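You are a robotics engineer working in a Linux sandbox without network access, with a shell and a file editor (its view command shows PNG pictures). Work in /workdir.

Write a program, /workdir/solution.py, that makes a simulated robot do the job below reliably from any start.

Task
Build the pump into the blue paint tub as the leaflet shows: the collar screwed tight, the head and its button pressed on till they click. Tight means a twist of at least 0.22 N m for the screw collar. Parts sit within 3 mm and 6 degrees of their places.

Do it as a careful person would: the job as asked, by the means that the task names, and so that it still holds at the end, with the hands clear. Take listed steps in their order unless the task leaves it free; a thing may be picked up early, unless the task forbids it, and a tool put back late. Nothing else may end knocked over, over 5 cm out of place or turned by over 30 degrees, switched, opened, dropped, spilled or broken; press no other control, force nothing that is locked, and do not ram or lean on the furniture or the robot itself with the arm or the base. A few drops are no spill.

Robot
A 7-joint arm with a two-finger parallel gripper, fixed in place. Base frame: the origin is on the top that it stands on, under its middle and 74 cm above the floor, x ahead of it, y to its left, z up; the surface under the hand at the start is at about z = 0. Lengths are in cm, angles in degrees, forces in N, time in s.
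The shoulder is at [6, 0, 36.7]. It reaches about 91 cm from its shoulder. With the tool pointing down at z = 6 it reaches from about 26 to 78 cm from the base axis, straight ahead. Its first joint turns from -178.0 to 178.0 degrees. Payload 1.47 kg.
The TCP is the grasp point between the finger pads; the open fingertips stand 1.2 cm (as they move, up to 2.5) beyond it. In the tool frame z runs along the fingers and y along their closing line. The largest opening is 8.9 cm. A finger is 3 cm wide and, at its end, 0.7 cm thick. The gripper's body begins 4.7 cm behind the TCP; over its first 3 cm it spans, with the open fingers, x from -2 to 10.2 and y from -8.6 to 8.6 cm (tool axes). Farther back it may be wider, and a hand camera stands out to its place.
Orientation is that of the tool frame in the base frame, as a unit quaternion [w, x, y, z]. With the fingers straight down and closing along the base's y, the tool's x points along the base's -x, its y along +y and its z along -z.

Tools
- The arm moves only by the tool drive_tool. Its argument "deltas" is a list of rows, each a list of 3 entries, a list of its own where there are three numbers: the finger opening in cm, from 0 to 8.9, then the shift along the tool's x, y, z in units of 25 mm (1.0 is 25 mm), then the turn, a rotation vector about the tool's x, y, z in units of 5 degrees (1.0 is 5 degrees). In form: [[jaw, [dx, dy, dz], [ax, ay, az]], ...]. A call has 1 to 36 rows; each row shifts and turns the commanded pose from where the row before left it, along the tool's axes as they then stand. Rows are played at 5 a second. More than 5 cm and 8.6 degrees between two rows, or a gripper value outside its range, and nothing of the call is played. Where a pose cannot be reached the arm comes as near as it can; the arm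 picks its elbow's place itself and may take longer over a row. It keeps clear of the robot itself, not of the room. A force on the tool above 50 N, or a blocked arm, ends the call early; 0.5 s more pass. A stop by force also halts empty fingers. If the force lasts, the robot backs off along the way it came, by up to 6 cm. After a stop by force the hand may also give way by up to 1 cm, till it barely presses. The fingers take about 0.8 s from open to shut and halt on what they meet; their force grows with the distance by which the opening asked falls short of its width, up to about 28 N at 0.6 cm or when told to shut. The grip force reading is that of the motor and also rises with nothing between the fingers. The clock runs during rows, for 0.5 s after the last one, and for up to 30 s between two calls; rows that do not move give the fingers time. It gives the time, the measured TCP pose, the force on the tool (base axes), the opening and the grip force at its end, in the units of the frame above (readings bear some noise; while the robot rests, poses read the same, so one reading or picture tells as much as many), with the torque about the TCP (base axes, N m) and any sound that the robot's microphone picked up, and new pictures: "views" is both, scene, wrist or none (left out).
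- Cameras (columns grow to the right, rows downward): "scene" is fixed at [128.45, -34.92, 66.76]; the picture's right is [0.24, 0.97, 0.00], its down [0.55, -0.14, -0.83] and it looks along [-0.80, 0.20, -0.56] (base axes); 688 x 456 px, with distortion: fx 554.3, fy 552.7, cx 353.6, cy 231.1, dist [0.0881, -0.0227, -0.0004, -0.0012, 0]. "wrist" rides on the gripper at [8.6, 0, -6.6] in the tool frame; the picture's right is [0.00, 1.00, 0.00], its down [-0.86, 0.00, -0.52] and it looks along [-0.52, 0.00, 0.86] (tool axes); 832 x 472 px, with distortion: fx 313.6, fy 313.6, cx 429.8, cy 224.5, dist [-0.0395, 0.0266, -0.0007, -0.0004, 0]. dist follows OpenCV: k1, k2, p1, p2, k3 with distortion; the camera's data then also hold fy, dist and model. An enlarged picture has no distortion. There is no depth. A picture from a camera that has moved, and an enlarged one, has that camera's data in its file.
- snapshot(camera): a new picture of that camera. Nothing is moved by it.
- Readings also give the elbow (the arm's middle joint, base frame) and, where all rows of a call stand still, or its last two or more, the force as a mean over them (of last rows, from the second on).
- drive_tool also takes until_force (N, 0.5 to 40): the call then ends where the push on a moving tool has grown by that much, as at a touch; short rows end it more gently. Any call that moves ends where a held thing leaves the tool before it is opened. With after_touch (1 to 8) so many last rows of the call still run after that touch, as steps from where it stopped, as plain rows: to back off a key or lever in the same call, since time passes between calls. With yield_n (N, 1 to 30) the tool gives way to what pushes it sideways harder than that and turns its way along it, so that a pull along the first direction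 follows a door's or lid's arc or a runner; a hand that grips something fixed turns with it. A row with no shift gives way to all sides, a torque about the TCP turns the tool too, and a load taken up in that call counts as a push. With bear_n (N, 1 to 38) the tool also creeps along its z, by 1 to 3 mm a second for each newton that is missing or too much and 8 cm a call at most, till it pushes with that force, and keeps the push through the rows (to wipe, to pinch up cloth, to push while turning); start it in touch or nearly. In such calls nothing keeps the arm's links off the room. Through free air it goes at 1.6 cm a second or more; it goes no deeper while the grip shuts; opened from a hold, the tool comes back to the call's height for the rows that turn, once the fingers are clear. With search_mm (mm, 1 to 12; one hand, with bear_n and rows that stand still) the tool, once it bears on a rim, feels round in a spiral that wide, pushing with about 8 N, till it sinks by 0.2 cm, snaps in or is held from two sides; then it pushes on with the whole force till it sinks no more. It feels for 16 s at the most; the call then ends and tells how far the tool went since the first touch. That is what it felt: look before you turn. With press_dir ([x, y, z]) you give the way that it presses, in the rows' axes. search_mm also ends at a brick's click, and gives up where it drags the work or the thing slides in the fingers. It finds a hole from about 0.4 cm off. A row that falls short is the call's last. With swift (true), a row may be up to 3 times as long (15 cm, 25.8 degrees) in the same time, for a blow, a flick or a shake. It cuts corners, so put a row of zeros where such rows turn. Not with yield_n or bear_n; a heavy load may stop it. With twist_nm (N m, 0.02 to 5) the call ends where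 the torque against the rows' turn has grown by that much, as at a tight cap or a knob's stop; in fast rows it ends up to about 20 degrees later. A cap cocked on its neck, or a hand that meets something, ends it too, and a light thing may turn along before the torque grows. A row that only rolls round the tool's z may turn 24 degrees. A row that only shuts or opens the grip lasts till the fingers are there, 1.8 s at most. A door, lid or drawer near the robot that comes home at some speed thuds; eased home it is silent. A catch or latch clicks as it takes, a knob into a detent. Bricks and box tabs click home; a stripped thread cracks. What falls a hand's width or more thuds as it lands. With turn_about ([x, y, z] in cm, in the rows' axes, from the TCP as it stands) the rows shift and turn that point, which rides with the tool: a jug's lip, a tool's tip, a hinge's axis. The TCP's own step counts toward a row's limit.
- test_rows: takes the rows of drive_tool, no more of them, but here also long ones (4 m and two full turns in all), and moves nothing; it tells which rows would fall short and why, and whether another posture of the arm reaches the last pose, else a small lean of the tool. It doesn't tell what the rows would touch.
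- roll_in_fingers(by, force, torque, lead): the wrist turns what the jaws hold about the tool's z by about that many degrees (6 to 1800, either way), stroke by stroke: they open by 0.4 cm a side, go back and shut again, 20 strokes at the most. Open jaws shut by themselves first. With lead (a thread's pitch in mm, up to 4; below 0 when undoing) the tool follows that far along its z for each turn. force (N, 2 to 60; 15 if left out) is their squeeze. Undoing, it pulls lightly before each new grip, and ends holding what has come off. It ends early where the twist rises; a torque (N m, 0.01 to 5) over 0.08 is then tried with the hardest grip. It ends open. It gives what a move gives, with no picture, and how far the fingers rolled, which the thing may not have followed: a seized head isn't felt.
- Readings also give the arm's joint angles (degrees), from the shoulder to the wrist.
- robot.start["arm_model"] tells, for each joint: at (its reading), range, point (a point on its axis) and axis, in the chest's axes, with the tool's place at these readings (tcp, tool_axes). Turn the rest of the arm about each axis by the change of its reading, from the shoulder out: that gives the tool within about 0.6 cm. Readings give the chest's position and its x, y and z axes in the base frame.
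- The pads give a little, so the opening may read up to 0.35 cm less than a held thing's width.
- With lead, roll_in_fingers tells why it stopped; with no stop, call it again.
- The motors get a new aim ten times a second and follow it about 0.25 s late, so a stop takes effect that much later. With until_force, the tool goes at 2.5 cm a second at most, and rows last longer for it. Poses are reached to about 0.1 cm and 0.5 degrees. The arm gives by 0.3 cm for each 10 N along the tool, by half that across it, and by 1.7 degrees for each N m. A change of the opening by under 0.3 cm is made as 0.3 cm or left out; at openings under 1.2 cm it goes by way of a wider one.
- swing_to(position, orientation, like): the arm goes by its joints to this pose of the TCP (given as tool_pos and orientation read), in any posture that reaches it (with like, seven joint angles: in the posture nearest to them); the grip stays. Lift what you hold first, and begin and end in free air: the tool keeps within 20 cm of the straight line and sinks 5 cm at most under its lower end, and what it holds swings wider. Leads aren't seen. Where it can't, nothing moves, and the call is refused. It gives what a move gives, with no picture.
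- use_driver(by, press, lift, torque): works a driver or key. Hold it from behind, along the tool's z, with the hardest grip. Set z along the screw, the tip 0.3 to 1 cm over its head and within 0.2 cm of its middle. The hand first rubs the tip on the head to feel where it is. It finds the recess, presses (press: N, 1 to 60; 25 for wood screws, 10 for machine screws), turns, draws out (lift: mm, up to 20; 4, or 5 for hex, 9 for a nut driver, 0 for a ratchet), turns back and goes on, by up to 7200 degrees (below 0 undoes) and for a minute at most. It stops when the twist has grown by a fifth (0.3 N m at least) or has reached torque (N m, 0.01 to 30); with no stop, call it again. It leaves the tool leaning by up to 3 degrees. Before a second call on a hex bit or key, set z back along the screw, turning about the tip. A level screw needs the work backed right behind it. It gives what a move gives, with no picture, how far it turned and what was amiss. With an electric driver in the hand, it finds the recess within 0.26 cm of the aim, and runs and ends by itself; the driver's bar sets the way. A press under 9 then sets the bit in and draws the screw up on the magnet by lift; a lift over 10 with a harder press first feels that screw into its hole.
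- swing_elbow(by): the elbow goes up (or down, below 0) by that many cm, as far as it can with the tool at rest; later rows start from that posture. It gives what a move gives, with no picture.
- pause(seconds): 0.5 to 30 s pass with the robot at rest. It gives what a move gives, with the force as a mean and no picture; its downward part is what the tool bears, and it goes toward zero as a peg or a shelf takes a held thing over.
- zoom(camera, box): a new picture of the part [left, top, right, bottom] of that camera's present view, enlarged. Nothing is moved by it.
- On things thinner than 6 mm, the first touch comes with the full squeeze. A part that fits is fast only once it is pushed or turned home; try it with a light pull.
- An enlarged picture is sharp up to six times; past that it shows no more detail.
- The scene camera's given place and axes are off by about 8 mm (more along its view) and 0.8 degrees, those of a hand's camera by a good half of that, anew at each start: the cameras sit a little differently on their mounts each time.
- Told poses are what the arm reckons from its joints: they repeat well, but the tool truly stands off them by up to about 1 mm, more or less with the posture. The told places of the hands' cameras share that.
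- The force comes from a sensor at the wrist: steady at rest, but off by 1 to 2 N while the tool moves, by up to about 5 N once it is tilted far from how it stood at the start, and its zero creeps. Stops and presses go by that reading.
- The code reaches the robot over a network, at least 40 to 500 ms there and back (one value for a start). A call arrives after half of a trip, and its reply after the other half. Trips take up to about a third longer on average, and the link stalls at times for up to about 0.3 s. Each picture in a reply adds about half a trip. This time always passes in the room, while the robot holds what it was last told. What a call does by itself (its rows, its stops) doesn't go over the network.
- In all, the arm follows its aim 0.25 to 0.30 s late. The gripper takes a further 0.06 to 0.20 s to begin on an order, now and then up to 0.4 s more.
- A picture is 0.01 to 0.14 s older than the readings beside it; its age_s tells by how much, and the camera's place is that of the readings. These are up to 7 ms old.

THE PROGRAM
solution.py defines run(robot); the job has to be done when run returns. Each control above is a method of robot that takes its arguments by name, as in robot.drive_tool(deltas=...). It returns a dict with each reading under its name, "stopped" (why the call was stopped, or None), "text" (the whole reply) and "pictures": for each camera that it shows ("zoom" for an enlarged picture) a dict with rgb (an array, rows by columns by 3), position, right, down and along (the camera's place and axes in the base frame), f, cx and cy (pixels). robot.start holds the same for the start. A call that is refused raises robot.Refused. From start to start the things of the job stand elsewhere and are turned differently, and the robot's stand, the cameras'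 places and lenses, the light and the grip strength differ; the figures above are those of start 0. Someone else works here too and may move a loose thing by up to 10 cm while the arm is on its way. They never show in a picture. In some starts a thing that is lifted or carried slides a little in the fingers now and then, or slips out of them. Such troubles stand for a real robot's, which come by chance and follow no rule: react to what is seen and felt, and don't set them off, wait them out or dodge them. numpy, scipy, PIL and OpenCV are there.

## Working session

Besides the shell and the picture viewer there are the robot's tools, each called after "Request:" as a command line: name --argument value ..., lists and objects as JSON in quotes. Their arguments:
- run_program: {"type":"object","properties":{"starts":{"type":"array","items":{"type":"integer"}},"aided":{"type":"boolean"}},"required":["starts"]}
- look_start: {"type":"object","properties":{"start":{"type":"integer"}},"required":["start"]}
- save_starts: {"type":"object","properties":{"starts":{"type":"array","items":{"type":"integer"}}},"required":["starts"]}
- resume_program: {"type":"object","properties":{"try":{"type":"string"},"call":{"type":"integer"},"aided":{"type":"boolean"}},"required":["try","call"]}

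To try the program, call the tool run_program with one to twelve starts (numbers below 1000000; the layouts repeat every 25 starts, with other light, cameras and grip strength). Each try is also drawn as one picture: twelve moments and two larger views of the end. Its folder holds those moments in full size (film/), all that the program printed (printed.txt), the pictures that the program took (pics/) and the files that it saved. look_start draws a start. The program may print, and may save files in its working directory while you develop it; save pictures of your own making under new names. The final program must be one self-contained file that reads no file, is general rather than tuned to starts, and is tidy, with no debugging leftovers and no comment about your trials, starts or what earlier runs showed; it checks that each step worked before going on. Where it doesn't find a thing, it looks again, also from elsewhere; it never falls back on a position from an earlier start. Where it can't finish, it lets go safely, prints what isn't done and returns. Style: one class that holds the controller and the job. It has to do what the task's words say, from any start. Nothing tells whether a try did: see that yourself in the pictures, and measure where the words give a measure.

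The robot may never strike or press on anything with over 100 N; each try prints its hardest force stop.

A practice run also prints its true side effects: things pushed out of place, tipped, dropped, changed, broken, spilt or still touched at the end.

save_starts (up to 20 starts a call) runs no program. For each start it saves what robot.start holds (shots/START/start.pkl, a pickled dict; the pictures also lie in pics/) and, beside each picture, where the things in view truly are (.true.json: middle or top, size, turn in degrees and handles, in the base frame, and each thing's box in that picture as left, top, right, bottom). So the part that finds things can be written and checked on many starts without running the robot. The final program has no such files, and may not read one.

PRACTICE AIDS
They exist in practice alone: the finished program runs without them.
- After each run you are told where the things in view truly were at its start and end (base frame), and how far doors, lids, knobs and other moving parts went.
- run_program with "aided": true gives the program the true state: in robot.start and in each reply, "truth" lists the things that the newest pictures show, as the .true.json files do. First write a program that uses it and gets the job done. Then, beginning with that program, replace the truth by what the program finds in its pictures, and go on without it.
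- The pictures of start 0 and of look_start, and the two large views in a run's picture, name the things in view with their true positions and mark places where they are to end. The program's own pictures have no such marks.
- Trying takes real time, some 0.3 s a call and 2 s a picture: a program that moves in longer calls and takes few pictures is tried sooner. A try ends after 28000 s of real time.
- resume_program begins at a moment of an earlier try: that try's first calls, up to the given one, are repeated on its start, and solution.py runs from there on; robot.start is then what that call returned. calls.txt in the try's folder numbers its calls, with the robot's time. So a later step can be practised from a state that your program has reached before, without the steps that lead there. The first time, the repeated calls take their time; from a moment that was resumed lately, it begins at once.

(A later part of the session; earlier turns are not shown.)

```bash
cd /workdir && sed -n 1390,1770p dev/final_out.py; cat dev/log.py; cat dev/drop.py; cat dev/rdrop.py
```

```text
        for slant in (None, 35, 50):
            if slant:
                self.follow_tub()
                top = self.things["tub"][:3, 3] + (heights[0] + self.top_of(name)) * UP
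                self.look_at(top, 5, 22, slant, skip=[*STEPS, "tub"])
            if any(self.seated(name, height) for height in heights):
                return True
        return False

    # Handling parts

    def pick(self, name, frame, pick, grip, angles):
        """Goes over a part, makes sure from there that it is still in its place, and lifts it."""
        self.things[name], width = frame, GRIPS[name][0]
        self.tried.append(frame @ pick)
        self.set_fingers(width + SPREAD)
        self.travel(raised(frame @ pick, RISE), angles)
        view = self.zoom_on("wrist", self.centre_of(name), self.middle(SHAPES[name])[1] + 1.5)
        frame, shown = self.pin_down(name, frame, view, self.sights)
        if shown < 0.45 or np.linalg.norm(self.centre_of(name, frame) - self.centre_of(name)) > 0.8:
            raise Setback(f"the {name} is no longer where it was")
        self.things[name], target = frame, frame @ pick
        self.settle(raised(target, RISE))
        if self.glide(raised(target, 1.5), until_force=6) or self.settle(raised(target, 1.5)):
            raise Setback(f"the fingers met something over the {name}")
        if self.glide(target, until_force=5) and self.tool[2, 3] > target[2, 3] + 0.3:
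            raise Setback(f"the fingers met something beside the {name}")
        self.set_fingers(0)
        if abs(self.reading["gripper_width"] - width + 0.12) > 0.4:
            raise Setback(f"the {name} is not between the fingers as it should be")
        self.held, self.width = name, self.reading["gripper_width"]
        self.hold = np.linalg.inv(self.tool) @ target @ np.linalg.inv(grip)
        self.glide(raised(self.tool, RISE), 6)

    def let_go(self, rise):
        self.held = None
        self.set_fingers(self.width + SPREAD)
        self.glide(raised(self.tool, rise), 6)

    def set_down(self):
        """Puts the held part on a free spot of the table."""
        self.near_seat = False
        self.travel_to_best(*self.ways_down(self.held, np.linalg.inv(self.hold), self.free_spots()))
        self.glide(raised(self.tool, -RISE - 0.3), until_force=3)
        self.let_go(RISE)

    def seat_under(self, name):
        """The built part that takes this one, and the point of it to aim at."""
        under = {"barrel": "tub", "button": "head"}.get(name, "piston" if "piston" in self.built else "barrel")
        return under, moved(self.things[under], self.top_of(under) * UP)[0]

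    def aim(self, name):
        """Measures the held part and what takes it in the same pictures; gives the point to aim at if both are seen."""
        under, point = self.seat_under(name)
        views = self.both_views((point + self.centre_of(name)) / 2, {"barrel": 8.5, "piston": 7}.get(name, 4.5))
        shift, shown = self.measure_stack(views, 0.7)
        if shown < 0.3:
            return None
        self.shift_stack(shift)
        if under != "tub":
            play = [0.1, 0.1, 0.05, 3, 3, 0] if under == "piston" else [0.1, 0.1, 0.05, 1, 1, 0]
            frame, shown = self.measure(SHAPES[under], self.things[under], views, play, 0.3, self.screens(under))
            self.things[under] = frame if shown > 0.3 else self.things[under]
        if name == "head":
            frame = self.measure_part(name, self.things[name], views, [0.2, 0.2, 0.2, 2, 2, 8], 0.3)[0]
            self.hold = self.hold @ spin(heading(frame[:3, 0] @ self.things[name][:3, :3]))
        frame, shown = self.see_held(views)
        if shown < {"ball": 0.15, "spring": 0.3}.get(name, 0.45):
            return None
        self.hold, self.things[name] = np.linalg.inv(self.tool) @ frame, frame
        return self.seat_under(name)[1]

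    def see_held(self, views):
        """The held part's pose and its support: as it was gripped, unless it plainly slid or swung between the pads."""
        name, best = self.held, (-1.0, None, 0.0)
        shape, screens, pad = SHAPES[name], self.screens(name), (fingertip(GRIPS[name][0]) - 1) * UP
        fast, sunk = [0.01, 0.05, 0.01, 0, 0, 0], [0.01, 0.05, 0.5, 0, 0, 0]
        free = [0.5, 0.05, 0.5] + ([0, 0, 0] if name == "ball" else [1, 6, 1])
        trials = [(0.0, fast, 0, 0), (0.05, sunk, 1.0, 0), (0.05, sunk, 2.2, 0), (0.15, free, 0, 0)]
        trials += [(0.15, free, slack, swing) for slack in (1.0, 2.2) for swing in (0, 10, -10, 22, -22)]
        for handicap, play, slack, swing in trials:
            if best[0] < 0.85 - handicap - abs(swing) / 100 and not (swing and name == "ball"):
                guess = self.tool @ pose(pad, (0, swing, 0)) @ pose(-pad) @ self.hold
                frame, shown = self.measure(shape, guess, views, play, slack, screens, self.tool[:3, :3])
                score = np.dot([0.7, 0.3], [self.support(shape, frame, [view], screens) for view in views])
                handicap += 0.15 * max(0.0, frame[2, 3] - self.things[name][2, 3])
                handicap *= 1.8 if LOOKS[name][0] == "steel" else 1  # gleams make false edges
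                best = max(best, (score - handicap, frame, shown), key=lambda each: each[0])
        return best[1:]

    def upright(self, name, place):
        """The tool pose that holds the part upright with its origin at a place."""
        part = self.tool @ self.hold
        part = pose(turn=unit(np.cross(part[:3, 2], UP)) * lean_of(part)) @ part
        if name == "head":
            part = spin(wrapped(self.label - heading(part[:3, 0]))) @ part
        part[:3, 3] = place
        return part @ np.linalg.inv(self.hold)

    def line_up(self, name):
        """Takes the held part upright over the tub; gives the place under it where it has to go down."""
        point, hover, tried = None, LEVELS[name][2] + HOVER, []
        for _ in range(4):
            if point is None:
                self.follow_tub()
                frames, angles, cost = self.ways_in(name, np.linalg.inv(self.hold))
                self.travel_to_best(frames, angles, cost + 3 * self.repeats(frames, tried))
                tried.append(self.tool)
                point = self.seat_under(name)[1]
            aside = np.cross(self.tool[:3, 1], UP) * 2.0 * (name != "barrel")
            self.settle(self.upright(name, point * [1, 1, 0] + aside + hover * UP))
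            point = self.aim(name)
            if point is not None and lean_of(self.things[name]) < 3:
                return point * [1, 1, 0]
        raise Setback(f"the {name} could not be lined up with the tub")

    def enter(self, name):
        """Lines the held part up by sight and lowers it by feel into the mouth of its place; tells if it went in."""
        place, top = self.line_up(name), LEVELS[name][2]
        self.settle(self.upright(name, place + (top + HOVER) * UP))
        entry = max(self.release_height(name, np.linalg.inv(self.hold)), top - (1.3 if name == "spring" else 0.8))
        for offset in [0 * UP, *(0.22 * level(np.arange(0, 360, 90.0)))]:
            self.settle(self.upright(name, place + offset + (top + 0.4) * UP))
            self.tare()
            self.lower(self.upright(name, place + offset + entry * UP), 14)
            if self.clicked or self.things[name][2, 3] < entry + 0.3:
                return True
            self.ease_off()
        self.glide(raised(self.tool, HOVER + 1), 6)
        return False

    def put_in(self, name):
        """Takes the held part down into its place and lets it go."""
        self.near_seat = True
        if not (self.enter(name) or self.enter(name)):
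            raise Setback(f"the {name} did not go in")
        height, top = self.release_height(name, np.linalg.inv(self.hold)), LEVELS[name][2]
        guide = {"barrel": "tub", "piston": "barrel", "bush": "barrel", "collar": "barrel"}.get(name, name)
        place = self.things[guide][:3, 3] * [1, 1, 0]
        if name == "head":
            self.lower(self.upright(name, place + (FASTENED[name] - 0.6) * UP), HARDEST)
        elif height < top - 0.8:
            self.lower(self.upright(name, place + height * UP), 12)
        self.ease_off()
        if not self.clicked:
            if self.things[name][2, 3] > height + 0.5:
                raise Setback(f"the {name} stuck on its way down")
            shift, shown = self.measure_stack(self.both_views(place + 13 * UP, 9), 0.5)
            if shown < 0.3 or abs(shift).max() > 0.8:
                raise Setback(f"the tub is no longer under the {name}")
        self.let_go(max(5.0, top + 3 - height) if name != "barrel" else RISE)

    # Working by feel

    def tare(self):
        self.zero = np.array(self.note(self.robot.pause(seconds=0.5))["force"])

    def felt(self):
        return np.array(self.reading["force"]) - self.zero

    def nudge(self, shift, roll=0):
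        """A small shift (base axes) and roll of the tool, and a rest for steady readings."""
        self.drive([[shift @ self.tool[:3, :3], roll * UP], STILL, STILL])

    def lower(self, target, most):
        """Lowers the tool to a pose and tells whether it got there or something clicked.

        Where it meets something, it presses on in small steps up to the force most, and gives way sideways.
        """
        free = self.felt()[2] < 2
        for _ in range(60):
            before = self.tool[2, 3]
            if free:
                self.glide(target, until_force=4)
            else:
                self.nudge(self.felt() * [0.012, 0.012, 0] - 0.12 * UP)
                target = pose((self.tool[:3, 3] - target[:3, 3]) * [1, 1, 0]) @ target
            if self.clicked or self.tool[2, 3] < target[2, 3] + 0.15:
                return True
            if self.felt()[2] > most or not free and self.reading["stopped"]:
                break
            free = not free and self.felt()[2] < 1 and before - self.tool[2, 3] > 0.08
        return False

    def ease_off(self):
        for _ in range(5):
            if self.felt()[2] < 2:
                break
            self.nudge(self.felt() * [0.012, 0.012, 0.04])

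    def over_stack(self, name, height, opening, yaws=np.arange(0, 360, 15.0)):
        """Takes the hand over a built part, with the wrist free to roll; gives the tool's pose at a height there."""
        place = self.things[name][:3, 3] * [1, 1, 0] + height * UP
        frames = hand_frame(yaws, 0, place)
        angles, cost = self.rate(frames, opening, RISE, STEPS)
        self.set_fingers(opening)
        self.travel_to_best(raised(frames, RISE), angles, cost + (angles[:, 6] / 40) ** 2)
        target = frames[abs(wrapped(yaws - heading(self.tool[:3, 0]))).argmin()]
        self.settle(raised(target, RISE))
        return target

    def screw_collar(self):
        """Rolls the collar down its thread, stroke by stroke, and twists it tight where it stops."""
        opening, height = GRIPS["collar"][0] + 1.4, self.things["collar"][2, 3]
        target = raised(self.over_stack("collar", height + 3.3, opening), -height)
        if self.glide(raised(target, height), until_force=6):
            raise Setback("the fingers met something beside the collar")
        tight = False
        for _ in range(14):
            self.settle(raised(target, height))
            reply = self.note(self.robot.roll_in_fingers(by=120, force=15, torque=0.12, lead=10 * PITCH))
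            height = max(height - PITCH * reply["fingers rolled"] / 360, FASTENED["collar"] - 0.15)
            if "twist" in str(reply["stopped"]) and height < FASTENED["collar"] + 0.5:
                self.settle(raised(target, height))
                tight = self.twist_tight()
                self.set_fingers(opening)
            if tight:
                break
        self.glide(raised(self.tool, RISE), 6)
        if not tight:
            raise Setback("the collar did not come tight")

    def twist_tight(self):
        """Twists the collar, bearing on it so that the tub stays put; tells whether it took the torque."""
        self.tare()
        slack, twist = self.reading["torque"][2], 0.0
        self.set_fingers(0)
        for _ in range(20):
            push = self.felt()[2]
            roll = 0 if push < 7 else 1 if twist > 0.1 else 3
            self.nudge(self.felt() * [0.008, 0.008, 0] - np.clip((12 - push) / 30, -0.1, 0.2) * UP, roll)
            twist = min(self.reading["torque"][2], self.note(self.robot.pause(seconds=0.5))["torque"][2]) - slack
            if twist > TIGHT:
                break
        self.ease_off()
        return twist > TIGHT

    def press_home(self, name):
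        """Presses on the head or the button with the fingertips, ever harder, till it clicks."""
        opening = 1.2 if name == "head" else 0.0
        target = self.over_stack(name, FASTENED[name] + self.top_of(name) + fingertip(opening), opening)
        self.settle(raised(target, 1.8))
        self.tare()
        self.lower(raised(target, -0.8), HARDEST)
        self.ease_off()
        self.glide(raised(target, RISE))
        if not self.clicked:
            raise Setback(f"the {name} did not click")

    def aim_spout(self):
        """Looks whether the spout stands over the middle of the label, and turns the head till it does."""
        for _ in range(4):
            self.follow_tub()
            self.label = self.label_heading()
            view = self.look_at(self.centre_of("head"), 7, 24, skip=[*STEPS, "tub"])
            frame, shown = self.measure_part("head", self.things["head"], [view], [0.3, 0.3, 0.05, 1, 1, 8], 0.5)
            off = wrapped(self.label - heading(frame[:3, 0]))
            if shown < 0.5:
                raise Setback("the spout was not seen")
            self.things["head"] = frame
            if abs(off) < 2.5:
                return
            width, (bottom, _) = GRIPS["head"][:2]
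            target = self.over_stack("head", FASTENED["head"] + bottom + fingertip(width), width + SPREAD,
                                     heading(frame[:3, 0]) + np.array([0, 180]))
            if self.glide(target, until_force=6):
                raise Setback("the fingers met something beside the head")
            self.set_fingers(0)
            self.glide(self.tool @ spin(-np.clip(off, -60, 60)), twist_nm=0.4)
            self.set_fingers(width + SPREAD)
            self.glide(raised(self.tool, RISE), 6)
        raise Setback("the spout does not stay over the middle of the label")

    # The job

    def back_off(self):
        """After a setback: up from whatever is near, and no part left in the fingers."""
        for _ in range(3):
            with contextlib.suppress(Setback, self.robot.Refused):
                self.width = self.reading["gripper_width"]
                if self.held and self.width < 0.5:
                    self.lost[self.held] = self.things.pop(self.held)[:3, 3]
                    self.held = None
                if self.opening == 0 and (self.clicked or not self.held):
                    self.held = None
                    self.set_fingers(self.width + SPREAD)
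                if self.path_room(self.angles[None])[0] < 4:
                    depth = LEVELS[self.held][2] - self.things[self.held][2, 3] if self.held and self.near_seat else 0
                    self.glide(raised(self.tool, max(depth, RISE) + HOVER), 6, until_force=15)
                if self.held:
                    self.set_down()
                return

    def fetch(self, name):
        """Picks a part up in a grip in which it can go in; till there is one, moves it or a neighbour elsewhere."""
        for _ in range(6):
            self.locate(name)
            for direct, *fineness in ((True,), (False,), (True, *CRAMPED), (False, *CRAMPED)):
                grip = self.plan(name, direct, *fineness)
                if grip:
                    self.pick(name, *grip)
                    break
            else:
                direct = False
                self.pick_neighbour(name)
            if direct:
                return
            self.set_down()
        raise Setback(f"no grip on the {name} lets it go in")

    def pick_neighbour(self, name):
        """Picks up a loose part that keeps the fingers from another."""
        for other in self.in_the_way(name):
            self.locate(other)
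            grip = self.plan(other, False) or self.plan(other, False, *CRAMPED)
            if grip:
                self.pick(other, *grip)
                return
        raise Setback(f"the {name} can't be gripped where it lies")

    def build_in(self, name):
        """One attempt at a step of the leaflet."""
        self.follow_tub()
        loose = LEVELS[name][0]
        heights = np.arange(FASTENED.get(name, loose), loose + 0.1, 0.5)
        if not (self.near_seat and self.in_place(name, heights)):
            self.near_seat = self.clicked = False
            if name == "head":
                self.label = self.label_heading()
            if not self.held:
                self.fetch(name)
            self.put_in(name)
            if not self.in_place(name, heights if self.clicked else heights[::-1]):
                self.lost[name] = self.things.pop(name)[:3, 3]
                raise Setback(f"the {name} is not seen in its place")
        if name in FASTENED:
            if name == "collar":
                self.screw_collar()
            elif not self.clicked:
                self.press_home(name)
            if not self.in_place(name, [FASTENED[name]]):
                raise Setback(f"the {name} is not seen all the way down")
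        self.built.append(name)

    def persist(self, step, *arguments):
        """Does a step, with a new attempt after each setback; tells whether it came off."""
        for _ in range(ATTEMPTS):
            try:
                step(*arguments)
                return True
            except (Setback, self.robot.Refused) as setback:
                print(f"setback: {setback}")
                self.back_off()
        return False

    def give_up(self):
        """Where a part is still in the fingers, lowers it till it touches something and lets it go."""
        with contextlib.suppress(Setback, self.robot.Refused):
            if self.held:
                self.glide(raised(self.tool, -self.lowest(self.held, self.things[self.held])), until_force=3)
                self.let_go(RISE)

    def build(self):
        """Does the whole job; gives what is not done."""
        if not self.persist(self.survey):
            return ["nothing is built in"]
        for name in STEPS:
            self.tried, self.near_seat, self.clicked = [], False, False
            if not self.persist(self.build_in, name):
                self.give_up()
                return [f"the {part} is not built in" for part in STEPS if part not in self.built]
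        return [] if self.persist(self.aim_spout) else ["the spout is not over the middle of the label"]


def run(robot):
    undone = PumpBuilder(robot).build()
    print("Not done: " + "; ".join(undone) if undone else "The pump is built in.")
import sys; sys.path.insert(0,'/workdir/dev')
from ov import *
import pump, traceback, builtins
OUT=None
def say(*a,**k):
    global OUT
    if OUT is None: OUT=open('log.txt','w')
    builtins.print(*a,**k,file=OUT); OUT.flush()
class Tap:
    def __init__(s,r,b): s.r=r; s.b=b; s.start=r.start; s.Refused=r.Refused
    def __getattr__(s,k):
        f=getattr(s.r,k)
        def g(**kw):
            s.b.before(k,kw)
            try: out=f(**kw)
            except s.r.Refused as e: say('   REFUSED',k,str(e)[:60],s.b.angles.round(),np.round(kw.get('like',0)),np.round(kw.get('position',0))); raise
            s.b.calls+=1; s.b.tr(out)
            if out.get('stopped') and ('until_force' not in kw or 'left' in out['stopped']): say('   STOPPED',k,out['stopped'],out['tool_pos'],out['force'])
            if out.get('heard'): say('   heard',out['heard'],k)
            return out
        return g
class Log(PumpBuilder):
    def __init__(s,robot):
        s.truth={}; s.calls=0; s.n=0; s.t0=time.time(); s.tr(robot.start); super().__init__(Tap(robot,s))
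        pickle.dump({k:v for k,v in robot.start.items()},open('start.pkl','wb'))
        def pr(*a): say(s.stamp(),'!!',*a); builtins.print(s.stamp(),*a)
        pump.print=pr
    def before(s,k,kw): pass
    def tr(s,r):
        for t in r.get('truth',[]) or []:
            if t['name'] in NAMES:
                n=NAMES[t['name']]
                if n in s.truth and n!=getattr(s,'now',None) and n not in getattr(s,'built',[])[1:] and np.linalg.norm(np.subtract(t['centre'],s.truth[n]['centre']))>1: say('   MOVED',n,s.truth[n]['centre'],t['centre'],s.truth[n]['yaw'],t['yaw'],s.calls)
                s.truth[n]=t
    def err(s,n,F):
        if n not in s.truth: return ''
        T=tpose(s.truth[n])
        if n=='head': T=pose(s.truth[n]['centre'],(0,0,s.truth[n]['yaw']-90))@pose(turn=(0,s.truth[n]['tilt'],0))@pose((-3.15,0,-1.8))
        d=s.centre_of(n,F)-s.centre_of(n,T)
        return 'err %s lean %.0f/%.0f'%(d,lean_of(F),s.truth[n]['tilt'])+(' yaw %.1f'%wrapped(heading(F[:3,0])-heading(T[:3,0])) if n not in STEPS and n!='tub' or n=='head' else '')
    def keep(s,tag,views,shapes):
        s.n+=1
        ims=[draw(s,v,shapes) for v in views] if tag!='survey' else []
        for k,im in enumerate(ims): cv2.imwrite('v%03d_%s_%d.jpg'%(s.n,tag,k),im)
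        slim=[{k:(v[k] if k!='rgb' else None) for k in('camera','told','f','centre','hand','rgb')}|{'raw':v['raw']} for v in views]
        pickle.dump(dict(views=slim,things=dict(s.things),mounts=dict(s.mounts),truth=dict(s.truth),tool=s.tool,hold=s.hold,held=s.held,built=list(s.built),angles=s.angles,opening=s.opening,label=s.label,table=s.table,width=s.width,calls=s.calls),open('v%03d_%s.pkl'%(s.n,tag),'wb'))
    def view_of(s,c,p): return dict(super().view_of(c,p),raw=p['rgb'])
    def stamp(s): return '[%d|%.0f|%.0f|v%d]'%(s.calls,s.reading['time_s'],time.time()-s.t0,s.n+1)
    def stack_shape(s): return [p for n in s.built if n not in IN_BORE for p in s.shape_of(n)]
    def report(s,k,*a):
        r=s.reading
        if k in STEPS:
            score,found,close=a; found=sorted(found,key=lambda x:-x[1])
            say(s.stamp(),'locate',k,'%.2f'%score,['%.2f@%.0f'%(x[1],lean_of(x[0])) for x in found],found[0][0][:3,3],s.err(k,found[0][0]))
            s.keep('loc_'+k,[close],[s.placed(SHAPES[k],found[0][0])])
        elif k=='pick':
            n,F,v=a; say(s.stamp(),'pick',n,'sup %.2f'%s.support(SHAPES[n],F,[v],s.screens(n)),'d %.2f'%np.linalg.norm(s.centre_of(n,F)-s.centre_of(n)),s.err(n,F),'tool lean %.0f'%(180-lean_of(s.tool))); s.keep('pick_'+n,[v],[s.placed(SHAPES[n],F)])
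        elif k=='stack':
            say('   stack',[v['camera'] for v in a[2]],a[0][:2,3],'%.2f'%a[1],s.err('tub',a[0]@s.things['tub'])[:24])
            if a[1]<.4: s.keep('stack',a[2],[s.placed(s.stack_shape(),a[0])])
        elif k=='held':
            n,F,sh,V=a; u=s.seat_under(n)[0]; d=np.linalg.inv(s.tool)@F
            say(s.stamp(),'held',n,'sup',['%.2f'%s.support(SHAPES[n],F,[v],s.screens(n)) for v in V],s.err(n,F),'slid',s.centre_of(n,d)-s.centre_of(n,s.hold),turn_between(s.hold,d).round(1),'|',u,s.err(u,s.things[u]))
            s.keep('held_'+n,V,[s.placed(SHAPES[n],F),s.stack_shape()])
        elif k=='entry': say('   entry',a[1][:2],'z %.2f'%s.things[a[0]][2,3],s.felt(),r['stopped'] and 'stop')
        elif k=='lowered': say('   lowered z %.2f want %.2f'%(s.things[a[0]][2,3],a[1]),s.felt(),r['stopped'] and 'stop')
        elif k=='seated':
            n,F,sh,V=a; say(s.stamp(),'seated',n,'%.2f/%.2f'%(sh,s.coloured(n,F,V)),F[:3,3]-s.things['tub'][:3,3]*[1,1,0],s.err(n,F)); s.keep('seat_'+n,V,[s.placed(SHAPES[n],F)])
        elif k=='bore': say(s.stamp(),'bore',a[0],'sup %.2f share %.2f'%a[1:3]); s.keep('bore_'+a[0],[a[3]],[])
        elif k=='spout': say(s.stamp(),'spout sup %.2f off %.1f'%a[1:3],s.err('head',a[0])); s.keep('spout',[a[3]],[s.placed(SHAPES['head'],a[0])])
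        elif k=='rolled': say('   rolled',r.get('fingers rolled'),r.get('strokes'),(r['stopped'] or '')[:20],r['tool_pos'],s.angles[6])
        elif k=='twist': say('   tw %.2f/%.0f'%a,end='')
        elif k=='press': say(' %.2f/%.0f'%(s.tool[2,3],s.felt()[2]),end='')
        elif k=='tuned': say(s.stamp(),'tuned',np.round(a[0],2))
        else: say('   ',k,*a)
    def survey(s):
        super().survey(); say(s.stamp(),'survey',len(s.overviews),'views; mounts',*[np.r_[m[:3,3],turn_between(pose(),m)] for m in s.mounts.values()])
        for n in ('tub','leaflet',*RACKS,*STEPS):
            if n not in s.things: say('   ',n,'MISSING')
            elif n in s.truth and (np.linalg.norm(s.centre_of(n)-s.centre_of(n,tpose(s.truth[n])))>.8 or n=='tub'): say('   ',n,s.err(n,s.things[n]))
        s.keep('survey',s.overviews,[])
    def label_heading(s):
        h=super().label_heading(); say(s.stamp(),'label %.1f'%h,'err %.1f'%wrapped(h-s.truth['tub']['yaw']+90) if s.truth else ''); return h
    def build_in(s,n):
        s.now=n; say(s.stamp(),'==',n); s.keep('begin_'+n,[],[]); super().build_in(n)
    def seated(s,n,h):
        ok=super().seated(n,h)
        if not ok: say('   NOT SEATED',h)
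        return ok
    def travel_to_best(s,f,a,c):
        try: super().travel_to_best(f,a,c)
        except Setback as e:
            if 'no clear' in str(e):
                say(s.stamp(),'NOWAY finite',np.isfinite(c).sum(),'from',s.angles.round(),sys._getframe(1).f_code.co_name); s.keep('noway',[],[]); pickle.dump((f,a,c),open('v%03d_noway_goals.pkl'%s.n,'wb'))
            raise
    def plan(s,n,direct,*a):
        t=time.time()
        if direct and not a: s.keep('plan_'+n,[],[])
        p=super().plan(n,direct,*a); say('   plan',n,'direct' if direct else 'REGRASP','cramped'*bool(a),*(('lean %.0f'%(180-lean_of(p[2])),p[2][:3,3]) if p else ['NONE']),'%.1fs'%(time.time()-t)); return p
def run(robot,cls=Log):
    b=cls(robot)
    try: left=b.build(); pump.print('DONE' if not left else left)
    except Exception: pump.print(traceback.format_exc())
def resumed(robot,path,cls=Log):
    d=os.path.dirname(path); st=pickle.load(open(d+'/start.pkl','rb'))
    class R:
        start=st; Refused=robot.Refused
        def __getattr__(s,k): return getattr(robot,k)
    b=cls(R()); D=pickle.load(open(path,'rb'))
    for k in('things','mounts','hold','held','built','truth','label','opening','width','table'): setattr(b,k,D[k])
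    b.overviews=state(glob.glob(d+'/v*_survey.pkl')[0])[1]
    b.note(b.robot.pause(seconds=.5)); return b
from log import *
import zlib
class Drop(Log):
    """Forces low drops: each listed part is let go once, after the lift, some of them tilted."""
    parts=('ball','spring','piston','bush','collar','sleeve','head','button','barrel')
    def __init__(s,robot):
        super().__init__(robot); s.rg=np.random.default_rng(zlib.crc32(repr(robot.start['joint angles']).encode())+SEED); s.todo=set(s.parts)
    def pick(s,n,*a):
        super().pick(n,*a)
        if n not in s.todo: return
        s.todo.remove(n); tilt=s.rg.choice([0,0,25,45])*s.rg.choice([-1,1]); up=s.rg.uniform(0,3)
        for t in (tilt,-tilt,tilt/2,0):
            T=raised(s.tool,up)@pose(turn=(0,t,0)); ang,c=s.postures(T[None],s.angles)
            if np.isfinite(c[0]) and s.path_room(ang)[0]>1: s.glide(T); break
        say(s.stamp(),'FORCED DROP',n,t,s.things[n][:3,3].round())
        z=[[0,0,0],[0,0,0]]
        s.robot.drive_tool(deltas=[[min(8.9,s.width+2),*z]]*3); s.robot.drive_tool(deltas=[[0,*z]]*3)
        s.drive([STILL])
SEED=0
def run(robot):
    import log; log.run(robot,Drop)
from log import *
import json
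CFG=json.load(open('/workdir/dev/cfg.json'))
class Drop(Log):
    """Forces drops: jobs maps a part to a list of (mode, tilt, height)."""
    jobs=CFG['jobs']
    def pick(s,n,*a):
        todo=s.jobs.get(n); mode=todo[0][0] if todo else None
        if mode=='early':
            glide=s.glide
            def short(T,speed=10,**k):
                if s.held and speed==6: s.glide=glide; return glide(raised(s.tool,todo[0][2]),6)
                return glide(T,speed,**k)
            s.glide=short
        try: super().pick(n,*a)
        finally: s.__dict__.pop('glide',None)
        if not todo: return
        mode,tilt,up=todo.pop(0)
        if mode=='none': return
        if mode in('table','roll','side'):
            sp=s.free_spots()[0]; yaws=np.arange(0,360,15.)
            F=hand_frame(yaws,tilt,sp+8*UP) if mode=='table' else hand_frame(yaws,0,sp+12*UP)@pose(turn=(tilt,0,0))
            if mode=='side': F=hand_frame(yaws,80,sp+12*UP)@spin(tilt)
            A,C=s.rate(F,s.width,4,[n]); s.travel_to_best(raised(F,4),A,C)
            low=min(s.lowest(n,s.things[n])-up,s.hand_room(s.tool[None],s.width+2,[n])[0] if 0 else (moved(s.tool,s.hand_spheres(s.width+2)[:,:3])[:,2]-s.hand_spheres(s.width+2)[:,3]).min()-.5)
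            s.glide(raised(s.tool,-low))
        say(s.stamp(),'FORCED DROP',n,mode,tilt,s.things[n][:3,3].round(1),'low %.1f'%s.lowest(n,s.things[n]))
        z=[[0,0,0],[0,0,0]]
        s.robot.drive_tool(deltas=[[min(8.9,s.width+2),*z]]*3); s.glide(raised(s.tool,5)) if 0 else None
        up_=(s.tool[2,:3]*.8).tolist(); s.robot.drive_tool(deltas=[[min(8.9,s.width+2),up_,[0,0,0]]]*3); s.robot.drive_tool(deltas=[[0,*z]]*3)
        s.drive([STILL])
def run(robot):
    b=resumed(robot,glob.glob(CFG['pkl'])[0],Drop)
    try:
        for n in STEPS:
            if n in b.built or n not in CFG['steps']: continue
            b.tried,b.near_seat,b.clicked=[],False,False
            if not b.persist(b.build_in,n): pump.print('FAILED',n); b.give_up(); return
        if 'spout' in CFG['steps']: pump.print('spout',b.persist(b.aim_spout))
        pump.print('DONE')
    except Exception: pump.print(traceback.format_exc())
```

```bash
cd /workdir && echo "import sys; sys.path.insert(0,'/workdir/dev'); from log import run" > solution.py && cp dev/final_out.py dev/final_v3.py && df -h /workdir | tail -1
```

```text
/dev/vda        252G  7.9G   74G  10% /
```

Request:
run_program --starts '[30,35,52,53,57,59,63,65]' --aided true

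```text
start 30: the program ran to its end; ended at 857 s after 580 calls; force stops 0; side effects: none; picture: runs/028_start30/film.png
truly, at the start (base frame, cm): blue paint tub middle [30.1, 31.4, 7.5], turned -178.0 degrees; pump barrel middle [13.9, 38.8, 1.5], turned 158.0 degrees; valve ball middle [33.4, 43.9, 0.7], turned 0.0 degrees; pump spring middle [41.6, 44.4, 2.0], turned 107.0 degrees; pump piston middle [19.6, 71.5, 4.3], turned -135.0 degrees; guide bush middle [31.2, 7.6, 1.0], turned 80.0 degrees; lock sleeve middle [26.0, -3.5, 1.3], turned 139.0 degrees; screw collar middle [14.0, 62.2, 1.5], turned -62.0 degrees; pump head middle [38.7, 14.7, 5.6], turned 4.0 degrees; blue button middle [37.2, 48.8, 0.9], turned -3.0 degrees; leaflet middle [56.6, 38.7, 13.3], turned -89.0 degrees; peg rack middle [30.5, 17.4, 2.7], turned -86.0 degrees
truly, at the end (base frame, cm): blue paint tub middle [30.0, 31.5, 7.5], turned -178.0 degrees; lock sleeve middle [30.0, 31.5, 17.9], turned 96.0 degrees; screw collar middle [30.0, 31.5, 15.1], turned 145.0 degrees; pump head middle [29.8, 34.6, 21.4], turned -178.0 degrees; blue button middle [30.0, 31.4, 23.4], turned 153.0 degrees; peg rack middle [30.6, 17.4, 2.7], turned -86.0 degrees; well rack middle [31.0, 57.0, 2.4], turned -90.0 degrees; leaflet middle [56.6, 38.7, 13.3], turned -89.0 degrees
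[58|115|226|v6] setback: the barrel slipped in the fingers or out of them
[580|856|1367|v66] DONE

start 35: the program ran to its end; ended at 886 s after 629 calls; force stops 0; side effects: none; picture: runs/028_start35/film.png
truly, at the start (base frame, cm): blue paint tub middle [54.3, -12.0, 7.5], turned -45.0 degrees; pump barrel middle [26.8, -9.9, 1.8], turned 142.0 degrees; valve ball middle [29.3, 5.8, 0.7], turned -9.0 degrees; pump spring middle [76.1, -17.6, 2.0], turned -104.0 degrees; pump piston middle [40.0, -17.4, 4.3], turned -93.0 degrees; guide bush middle [71.1, -29.8, 1.0], turned 74.0 degrees; lock sleeve middle [50.7, -36.0, 1.3], turned -136.0 degrees; screw collar middle [40.9, -6.9, 1.5], turned -45.0 degrees; pump head middle [69.6, -21.7, 5.6], turned 47.0 degrees; blue button middle [17.9, -9.1, 0.9], turned -76.0 degrees
truly, at the end (base frame, cm): blue paint tub middle [54.2, -12.0, 7.5], turned -49.0 degrees; lock sleeve middle [54.1, -12.1, 17.9], turned 135.0 degrees; screw collar middle [54.2, -12.0, 15.1], turned 52.0 degrees; pump head middle [52.3, -14.7, 21.4], turned -34.0 degrees; blue button middle [54.2, -1.3, 0.9], turned 75.0 degrees; leaflet middle [60.5, 9.2, 13.3], turned -45.0 degrees; well rack middle [34.6, 2.1, 2.4], turned -45.0 degrees; peg rack middle [61.8, -25.5, 2.7], turned -43.0 degrees
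[274|359|565|v36] setback: the collar is not between the fingers as it should be
[525|749|1276|v60] setback: the arm was stopped on its way (the held thing left the tool; the commanded pose is now the measured one)
[566|795|1321|v67] setback: the arm was stopped on its way (the held thing left the tool; the commanded pose is now the measured one)
[589|817|1348|v73] setback: the button can't be gripped where it lies
[598|832|1363|v76] setback: the button can't be gripped where it lies
[607|847|1377|v79] setback: the button can't be gripped where it lies
[616|863|1393|v82] setback: the button can't be gripped where it lies
[625|878|1407|v85] setback: the button can't be gripped where it lies
[626|886|1411|v85] ['the button is not built in']

start 52: the program ran to its end; ended at 815 s after 601 calls; force stops 0; side effects: none; picture: runs/028_start52/film.png
truly, at the start (base frame, cm): blue paint tub middle [44.3, 24.0, 7.5], turned 4.0 degrees; pump barrel middle [48.5, 41.0, 1.5], turned 93.0 degrees; valve ball middle [31.3, 19.2, 0.7], turned 38.0 degrees; pump spring middle [51.4, 37.4, 2.0], turned 47.0 degrees; pump piston middle [37.2, 36.6, 4.3], turned -3.0 degrees; guide bush middle [63.1, 28.1, 1.8], turned -33.0 degrees; lock sleeve middle [56.6, 14.5, 1.3], turned 171.0 degrees; screw collar middle [18.9, 11.2, 1.5], turned -15.0 degrees; pump head middle [71.1, 33.4, 5.6], turned 76.0 degrees; blue button middle [13.4, 45.8, 0.9], turned 41.0 degrees
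truly, at the end (base frame, cm): blue paint tub middle [44.3, 24.0, 7.5], turned 0.0 degrees; lock sleeve middle [44.4, 24.0, 17.9], turned 124.0 degrees; screw collar middle [44.3, 24.0, 15.1], turned -100.0 degrees; pump head middle [44.5, 20.9, 21.3], turned 1.0 degrees; blue button middle [44.4, 24.0, 23.4], turned -79.0 degrees; well rack middle [23.0, 31.0, 2.4], turned 0.0 degrees
[601|814|1397|v64] DONE

start 53: the program ran to its end; ended at 823 s after 585 calls; force stops 0; side effects: none; picture: runs/028_start53/film.png
truly, at the start (base frame, cm): blue paint tub middle [47.8, 21.1, 7.5], turned -173.0 degrees; pump barrel middle [19.8, 46.3, 1.5], turned 157.0 degrees; valve ball middle [57.7, 36.7, 0.7], turned 91.0 degrees; pump spring middle [71.0, 43.7, 2.0], turned 7.0 degrees; pump piston middle [33.4, 13.9, 4.3], turned 43.0 degrees; guide bush middle [70.4, 14.0, 1.0], turned 1.0 degrees; lock sleeve middle [62.5, 43.9, 1.3], turned -82.0 degrees; screw collar middle [42.8, 36.7, 1.5], turned -1.0 degrees; pump head middle [70.4, 37.0, 5.6], turned 86.0 degrees; blue button middle [51.0, 37.2, 0.9], turned 157.0 degrees; well rack middle [28.0, 31.0, 2.4], turned 0.0 degrees
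truly, at the end (base frame, cm): blue paint tub middle [47.8, 21.0, 7.5], turned -179.0 degrees; lock sleeve middle [47.7, 21.0, 17.9], turned -140.0 degrees; screw collar middle [47.8, 21.0, 15.1], turned 91.0 degrees; pump head middle [47.7, 24.1, 21.4], turned -179.0 degrees; blue button middle [47.8, 20.9, 23.4], turned 170.0 degrees; well rack middle [28.0, 31.0, 2.4], turned 0.0 degrees; leaflet middle [48.0, 57.7, 13.3], turned 0.0 degrees; peg rack middle [66.6, 29.2, 2.7], turned -4.0 degrees
[583|823|1442|v62] DONE

start 57: the program ran to its end; ended at 854 s after 567 calls; force stops 0; side effects: none; picture: runs/028_start57/film.png
truly, at the start (base frame, cm): blue paint tub middle [41.1, 12.5, 7.5], turned 84.0 degrees; pump barrel middle [35.8, 31.0, 1.5], turned 9.0 degrees; valve ball middle [24.7, 32.1, 0.7], turned 91.0 degrees; pump spring middle [52.6, 16.7, 2.0], turned 103.0 degrees; pump piston middle [8.9, 43.0, 4.3], turned -109.0 degrees; guide bush middle [67.6, 23.6, 1.0], turned 59.0 degrees; lock sleeve middle [71.4, 32.0, 1.3], turned -164.0 degrees; screw collar middle [2.0, 36.1, 1.5], turned 74.0 degrees; pump head middle [61.2, 39.0, 5.6], turned 90.0 degrees; blue button middle [24.9, 20.6, 0.9], turned 88.0 degrees; well rack middle [18.0, 31.0, 2.4], turned 0.0 degrees; leaflet middle [41.3, 55.2, 13.3], turned -1.0 degrees; peg rack middle [58.0, 31.0, 2.7], turned 0.0 degrees
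truly, at the end (base frame, cm): blue paint tub middle [41.0, 12.5, 7.5], turned 84.0 degrees; lock sleeve middle [41.2, 12.4, 17.9], turned 120.0 degrees; screw collar middle [41.0, 12.5, 15.1], turned 112.0 degrees; pump head middle [44.3, 12.1, 21.3], turned 84.0 degrees; blue button middle [41.2, 12.4, 23.4], turned 12.0 degrees
[566|853|1481|v60] DONE

start 59: the program ran to its end; ended at 875 s after 590 calls; force stops 0; side effects: none; picture: runs/028_start59/film.png
truly, at the start (base frame, cm): blue paint tub middle [41.6, 36.3, 7.5], turned 148.0 degrees; pump barrel middle [39.0, 14.1, 1.5], turned 176.0 degrees; valve ball middle [39.9, 22.4, 0.7], turned 171.0 degrees; pump spring middle [56.4, 31.3, 2.0], turned -19.0 degrees; pump piston middle [12.2, 45.4, 4.3], turned 16.0 degrees; guide bush middle [75.1, 31.0, 1.0], turned -169.0 degrees; lock sleeve middle [85.6, 14.7, 1.3], turned -59.0 degrees; screw collar middle [31.3, 17.6, 1.5], turned -92.0 degrees; pump head middle [67.3, 39.3, 5.6], turned 94.0 degrees; blue button middle [7.9, 40.2, 0.9], turned 50.0 degrees; well rack middle [23.0, 31.0, 2.4], turned 0.0 degrees; leaflet middle [43.0, 57.7, 13.3], turned 0.0 degrees
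truly, at the end (base frame, cm): blue paint tub middle [41.7, 36.3, 7.5], turned 145.0 degrees; lock sleeve middle [41.7, 36.5, 17.9], turned -121.0 degrees; screw collar middle [41.7, 36.3, 15.1], turned -179.0 degrees; pump head middle [43.6, 39.0, 21.3], turned 144.0 degrees; blue button middle [41.7, 36.5, 23.4], turned -85.0 degrees; leaflet middle [43.0, 57.7, 13.3], turned 0.0 degrees; well rack middle [23.0, 31.0, 2.4], turned 0.0 degrees
[590|874|1562|v62] DONE

start 63: the program ran to its end; ended at 765 s after 565 calls; force stops 0; side effects: none; picture: runs/028_start63/film.png
truly, at the start (base frame, cm): blue paint tub middle [44.8, 18.5, 7.5], turned -7.0 degrees; pump barrel middle [57.5, 24.3, 1.5], turned -178.0 degrees; valve ball middle [57.9, 8.0, 0.7], turned 94.0 degrees; pump spring middle [49.9, -1.5, 2.0], turned 83.0 degrees; pump piston middle [31.1, 19.2, 5.1], turned 98.0 degrees; guide bush middle [53.0, -9.9, 1.0], turned 10.0 degrees; lock sleeve middle [75.2, -0.3, 1.3], turned -23.0 degrees; screw collar middle [26.7, 26.8, 1.5], turned 152.0 degrees; pump head middle [72.5, 25.9, 5.6], turned 85.0 degrees; blue button middle [17.8, 11.9, 0.9], turned 73.0 degrees; leaflet middle [48.0, 42.7, 13.3], turned 0.0 degrees; well rack middle [28.8, 10.0, 2.4], turned 1.0 degrees; peg rack middle [68.6, 18.3, 2.7], turned -5.0 degrees
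truly, at the end (base frame, cm): blue paint tub middle [44.7, 18.5, 7.5], turned -13.0 degrees; lock sleeve middle [44.7, 18.4, 17.9], turned -51.0 degrees; screw collar middle [44.7, 18.5, 15.1], turned -117.0 degrees; pump head middle [44.1, 15.4, 21.3], turned -12.0 degrees; blue button middle [44.7, 18.4, 23.4], turned -136.0 degrees; well rack middle [28.8, 10.0, 2.4], turned 1.0 degrees; leaflet middle [48.0, 42.7, 13.3], turned 0.0 degrees
[565|764|1361|v61] DONE

start 65: the program ran to its end; ended at 849 s after 560 calls; force stops 0; side effects: none; picture: runs/028_start65/film.png
truly, at the start (base frame, cm): blue paint tub middle [50.3, -15.6, 7.5], turned -52.0 degrees; pump barrel middle [34.6, -7.0, 1.7], turned -134.0 degrees; valve ball middle [40.9, 2.7, 1.5], turned -168.0 degrees; pump spring middle [41.2, -5.0, 2.0], turned 54.0 degrees; pump piston middle [26.3, 9.0, 4.3], turned -161.0 degrees; guide bush middle [62.0, -10.3, 1.0], turned -165.0 degrees; lock sleeve middle [67.4, -33.6, 1.3], turned -45.0 degrees; screw collar middle [50.2, 4.1, 1.5], turned 31.0 degrees; pump head middle [74.4, -20.8, 5.6], turned 48.0 degrees; blue button middle [34.3, 13.4, 0.9], turned -43.0 degrees; well rack middle [37.6, 4.3, 2.4], turned -48.0 degrees; peg rack middle [66.7, -24.6, 2.7], turned -42.0 degrees; leaflet middle [72.3, 6.6, 13.3], turned -49.0 degrees
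truly, at the end (base frame, cm): blue paint tub middle [50.3, -15.5, 7.5], turned -57.0 degrees; lock sleeve middle [50.2, -15.5, 17.9], turned -106.0 degrees; screw collar middle [50.3, -15.5, 15.1], turned 108.0 degrees; pump head middle [47.6, -17.2, 21.3], turned -57.0 degrees; blue button middle [50.3, -15.5, 23.4], turned -163.0 degrees; well rack middle [37.6, 4.3, 2.4], turned -48.0 degrees
[560|849|1386|v61] DONE
```

```bash
cd /workdir && grep -n "== head" runs/028_start35/log.txt; awk '/== head/{f=1} f' runs/028_start35/log.txt | cut -c1-260; ls runs/028_start35 | head -200 | tr '\n' ' '
```

```text
107:[432|630|1051|v49] == head
[432|630|1051|v49] == head
   stack ['scene'] [-0.02 -0.01] 0.72 err [ 0.06 -0.11 -0.  ] 
[442|641|1061|v50] label -138.5 err 0.5
[448|649|1074|v50] locate head 1.35 ['0.84@3', '0.27@6', '0.24@92'] [ 67.23 -19.66   3.95] err [-0.02 -0.18  0.01] lean 3/3 yaw -0.2
   plan head direct  lean 0 [0.   0.   3.42] 0.6s
[453|659|1082|v52] pick head sup 0.89 d 0.02 err [ 0.   -0.16  0.01] lean 3/3 yaw -0.2 tool lean 3
   stack ['scene'] [-0.02 -0.01] 0.71 err [ 0.05 -0.11 -0.  ] 
   stack ['wrist', 'scene'] [-0.01 -0.01] 0.69 err [ 0.07 -0.12 -0.  ] 
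[466|675|1106|v53] held head sup ['0.70', '0.50'] err [-0.02 -0.08  0.  ] lean 0/1 yaw -0.6 slid [-0.   -0.07  0.07] [ 0.  0. -0.] | piston err [ 0.04 -0.25 -0.11] lean 2/0
 24.14/3 24.11/4 24.05/6 24.02/7 23.70/4   entry [0. 0.] z 20.21 [-0.2  0.4  4. ] None
 23.69/5 23.68/7 23.64/8 23.61/10 23.59/11 23.57/13 23.53/14 23.52/14 23.49/17 23.48/18 23.44/19   heard snap drive_tool
 23.03/14   lowered z 19.54 want 20.10 [-0.7  0.2 14.3] None
[499|716|1244|v54] seated head 0.85/0.91 [-0.21 -0.07 19.56] err [ 0.07 -0.01 -0.11] lean 1/1 yaw -0.6
[501|716|1246|v55] seated head 0.86/0.90 [-0.21 -0.08 19.56] err [ 0.07 -0.01 -0.11] lean 1/1 yaw -0.6
[501|716|1246|v56] == button
   stack ['scene'] [-0.01 -0.  ] 0.70 err [ 0.06 -0.12 -0.  ] 
[509|729|1258|v57] locate button 1.33 ['0.80@0', '0.49@180', '0.41@51'] [17.89 -9.25  0.01] err [-0.01 -0.15 -0.04] lean 0/0
   plan button direct  lean 30 [-0.06  0.    3.68] 0.1s
[513|734|1262|v59] pick button sup 0.84 d 0.02 err [-0.03 -0.15 -0.03] lean 0/0 tool lean 30
   stack ['scene'] [-0.01 -0.  ] 0.69 err [ 0.06 -0.12 -0.  ] 
   STOPPED swing_to the held thing left the tool; the commanded pose is now the measured one [49.95, -13.75, 35.07] [0.5, 0.0, 2.0]
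   heard thud swing_to
[525|749|1276|v60] !! setback: the arm was stopped on its way (the held thing left the tool; the commanded pose is now the measured one)
[526|751|1277|v60] == button
   stack ['scene'] [-0.01 -0.01] 0.51 err [ 0.06 -0.12 -0.  ] 
[529|751|1280|v61] seated button 0.30/0.06 [-0.49 -0.02 22.6 ] err [  3.77 -15.93  22.55] lean 0/180
   NOT SEATED 22.5
   stack ['scene'] [-0.01 -0.01] 0.51 err [ 0.06 -0.13 -0.  ] 
[535|756|1286|v62] seated button 0.26/0.00 [ 0.23 -0.11 22.47] err [  4.52 -16.04  22.42] lean 1/180
   NOT SEATED 22.5
   stack ['scene'] [-0.01 -0.01] 0.52 err [ 0.06 -0.13 -0.  ] 
[541|759|1292|v63] seated button 0.23/0.00 [-0.16 -0.12 22.08] err [  4.11 -16.05  22.03] lean 1/180
   NOT SEATED 22.5
[548|770|1302|v64] locate button 1.10 ['0.80@0', '0.74@180', '0.51@81'] [50.12  3.54 -0.08] err [ 0.12 -0.26 -0.13] lean 0/180
   plan button direct  lean 10 [-0.53 -0.53  3.5 ] 0.1s
[554|780|1309|v66] pick button sup 0.68 d 0.18 err [-0.04 -0.18 -0.15] lean 0/180 tool lean 10
   stack ['scene'] [-0.01 -0.01] 0.54 err [ 0.06 -0.13 -0.  ] 
   STOPPED swing_to the held thing left the tool; the commanded pose is now the measured one [51.48, 0.47, 14.89] [1.5, -2.0, 2.2]
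[566|795|1321|v67] !! setback: the arm was stopped on its way (the held thing left the tool; the commanded pose is now the measured one)
[567|796|1322|v67] == button
   stack ['scene'] [-0.01 -0.01] 0.53 err [ 0.06 -0.13 -0.  ] 
[570|796|1325|v68] seated button 0.24/0.00 [-0.17 -0.12 22.09] err [ -0.1  -10.95  22.04] lean 1/180
   NOT SEATED 22.5
   stack ['scene'] [-0.01 -0.01] 0.53 err [ 0.06 -0.13 -0.  ] 
[577|803|1332|v69] seated button 0.30/0.03 [ 0.22 -0.2  22.68] err [  0.29 -11.02  22.63] lean 1/180
   NOT SEATED 22.5
   stack ['scene'] [-0.01 -0.01] 0.51 err [ 0.06 -0.13 -0.  ] 
[583|807|1338|v70] seated button 0.25/0.00 [-0.23 -0.07 22.21] err [ -0.16 -10.86  22.16] lean 1/180
   NOT SEATED 22.5
[589|817|1347|v71] locate button 1.14 ['0.73@180', '0.56@0', '0.44@44'] [54.18 -1.4   1.75] err [-0.02 -0.1  -0.  ] lean 180/180
   plan button direct  NONE 0.0s
   plan button REGRASP  NONE 0.1s
   plan button direct cramped NONE 0.0s
   plan button REGRASP cramped NONE 0.7s
[589|817|1348|v73] !! setback: the button can't be gripped where it lies
[590|823|1352|v73] == button
   stack ['scene'] [-0.01 -0.01] 0.54 err [ 0.06 -0.13 -0.  ] 
[598|832|1362|v74] locate button 1.04 ['0.73@180', '0.64@0', '0.47@44'] [54.17 -1.4   1.75] err [-0.03 -0.1   0.  ] lean 180/180
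   plan button direct  NONE 0.0s
   plan button REGRASP  NONE 0.1s
   plan button direct cramped NONE 0.0s
   plan button REGRASP cramped NONE 0.8s
[598|832|1363|v76] !! setback: the button can't be gripped where it lies
[599|838|1367|v76] == button
   stack ['scene'] [-0.01 -0.01] 0.53 err [ 0.06 -0.13 -0.  ] 
[607|847|1376|v77] locate button 1.02 ['0.74@180', '0.64@0', '0.42@43'] [54.19 -1.42  1.75] err [-0.01 -0.12  0.  ] lean 180/180
   plan button direct  NONE 0.0s
   plan button REGRASP  NONE 0.1s
   plan button direct cramped NONE 0.0s
   plan button REGRASP cramped NONE 0.7s
[607|847|1377|v79] !! setback: the button can't be gripped where it lies
[608|853|1381|v79] == button
   stack ['scene'] [-0.01 -0.01] 0.53 err [ 0.06 -0.13 -0.  ] 
[616|863|1392|v80] locate button 1.08 ['0.75@180', '0.66@0', '0.43@44'] [54.16 -1.36  1.73] err [-0.04 -0.06 -0.02] lean 180/180
   plan button direct  NONE 0.0s
   plan button REGRASP  NONE 0.1s
   plan button direct cramped NONE 0.0s
   plan button REGRASP cramped NONE 0.8s
[616|863|1393|v82] !! setback: the button can't be gripped where it lies
[617|870|1396|v82] == button
   stack ['scene'] [-0.01 -0.01] 0.53 err [ 0.06 -0.13 -0.  ] 
[625|878|1406|v83] locate button 1.10 ['0.76@180', '0.69@0', '0.46@44'] [54.17 -1.41  1.75] err [-0.03 -0.11  0.  ] lean 180/180
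   plan button direct  NONE 0.0s
   plan button REGRASP  NONE 0.1s
   plan button direct cramped NONE 0.0s
   plan button REGRASP cramped NONE 0.7s
[625|878|1407|v85] !! setback: the button can't be gripped where it lies
[626|886|1411|v85] !! ['the button is not built in']
calls.txt film film.png log.txt pics printed.txt solution.py start.pkl v001_survey.pkl v002_begin_barrel.pkl v003_loc_barrel.pkl v003_loc_barrel_0.jpg v004_plan_barrel.pkl v005_pick_barrel.pkl v005_pick_barrel_0.jpg v006_held_barrel.pkl v006_held_barrel_0.jpg v006_held_barrel_1.jpg v007_seat_barrel.pkl v007_seat_barrel_0.jpg v007_seat_barrel_1.jpg v008_begin_ball.pkl v009_loc_ball.pkl v009_loc_ball_0.jpg v010_plan_ball.pkl v011_pick_ball.pkl v011_pick_ball_0.jpg v012_held_ball.pkl v012_held_ball_0.jpg v012_held_ball_1.jpg v013_bore_ball.pkl v013_bore_ball_0.jpg v014_begin_spring.pkl v015_loc_spring.pkl v015_loc_spring_0.jpg v016_plan_spring.pkl v017_pick_spring.pkl v017_pick_spring_0.jpg v018_held_spring.pkl v018_held_spring_0.jpg v018_held_spring_1.jpg v019_bore_spring.pkl v019_bore_spring_0.jpg v020_begin_piston.pkl v021_loc_piston.pkl v021_loc_piston_0.jpg v022_plan_piston.pkl v023_pick_piston.pkl v023_pick_piston_0.jpg v024_held_piston.pkl v024_held_piston_0.jpg v024_held_piston_1.jpg v025_seat_piston.pkl v025_seat_piston_0.jpg v025_seat_piston_1.jpg v026_begin_bush.pkl v027_loc_bush.pkl v027_loc_bush_0.jpg v028_plan_bush.pkl v029_pick_bush.pkl v029_pick_bush_0.jpg v030_held_bush.pkl v030_held_bush_0.jpg v030_held_bush_1.jpg v031_seat_bush.pkl v031_seat_bush_0.jpg v031_seat_bush_1.jpg v032_begin_collar.pkl v033_loc_collar.pkl v033_loc_collar_0.jpg v034_plan_collar.pkl v035_pick_collar.pkl v035_pick_collar_0.jpg v036_begin_collar.pkl v037_loc_collar.pkl v037_loc_collar_0.jpg v038_plan_collar.pkl v039_pick_collar.pkl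 v039_pick_collar_0.jpg v040_held_collar.pkl v040_held_collar_0.jpg v040_held_collar_1.jpg v041_seat_collar.pkl v041_seat_collar_0.jpg v041_seat_collar_1.jpg v042_seat_collar.pkl v042_seat_collar_0.jpg v042_seat_collar_1.jpg v043_begin_sleeve.pkl v044_loc_sleeve.pkl v044_loc_sleeve_0.jpg v045_plan_sleeve.pkl v046_pick_sleeve.pkl v046_pick_sleeve_0.jpg v047_held_sleeve.pkl v047_held_sleeve_0.jpg v047_held_sleeve_1.jpg v048_seat_sleeve.pkl v048_seat_sleeve_0.jpg v048_seat_sleeve_1.jpg v049_begin_head.pkl v050_loc_head.pkl v050_loc_head_0.jpg v051_plan_head.pkl v052_pick_head.pkl v052_pick_head_0.jpg v053_held_head.pkl v053_held_head_0.jpg v053_held_head_1.jpg v054_seat_head.pkl v054_seat_head_0.jpg v054_seat_head_1.jpg v055_seat_head.pkl v055_seat_head_0.jpg v055_seat_head_1.jpg v056_begin_button.pkl v057_loc_button.pkl v057_loc_button_0.jpg v058_plan_button.pkl v059_pick_button.pkl v059_pick_button_0.jpg v060_begin_button.pkl v061_seat_button.pkl v061_seat_button_0.jpg v061_seat_button_1.jpg v062_seat_button.pkl v062_seat_button_0.jpg v062_seat_button_1.jpg v063_seat_button.pkl v063_seat_button_0.jpg v063_seat_button_1.jpg v064_loc_button.pkl v064_loc_button_0.jpg v065_plan_button.pkl v066_pick_button.pkl v066_pick_button_0.jpg v067_begin_button.pkl v068_seat_button.pkl v068_seat_button_0.jpg v068_seat_button_1.jpg v069_seat_button.pkl v069_seat_button_0.jpg v069_seat_button_1.jpg v070_seat_button.pkl v070_seat_button_0.jpg v070_seat_button_1.jpg v071_loc_button.pkl v071_loc_button_0.jpg v072_plan_button.pkl v073_begin_button.pkl v074_loc_button.pkl v074_loc_button_0.jpg v075_plan_button.pkl v076_begin_button.pkl v077_loc_button.pkl v077_loc_button_0.jpg v078_plan_button.pkl v079_begin_button.pkl v080_loc_button.pkl v080_loc_button_0.jpg v081_plan_button.pkl v082_begin_button.pkl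 v083_loc_button.pkl v083_loc_button_0.jpg v084_plan_button.pkl 
```

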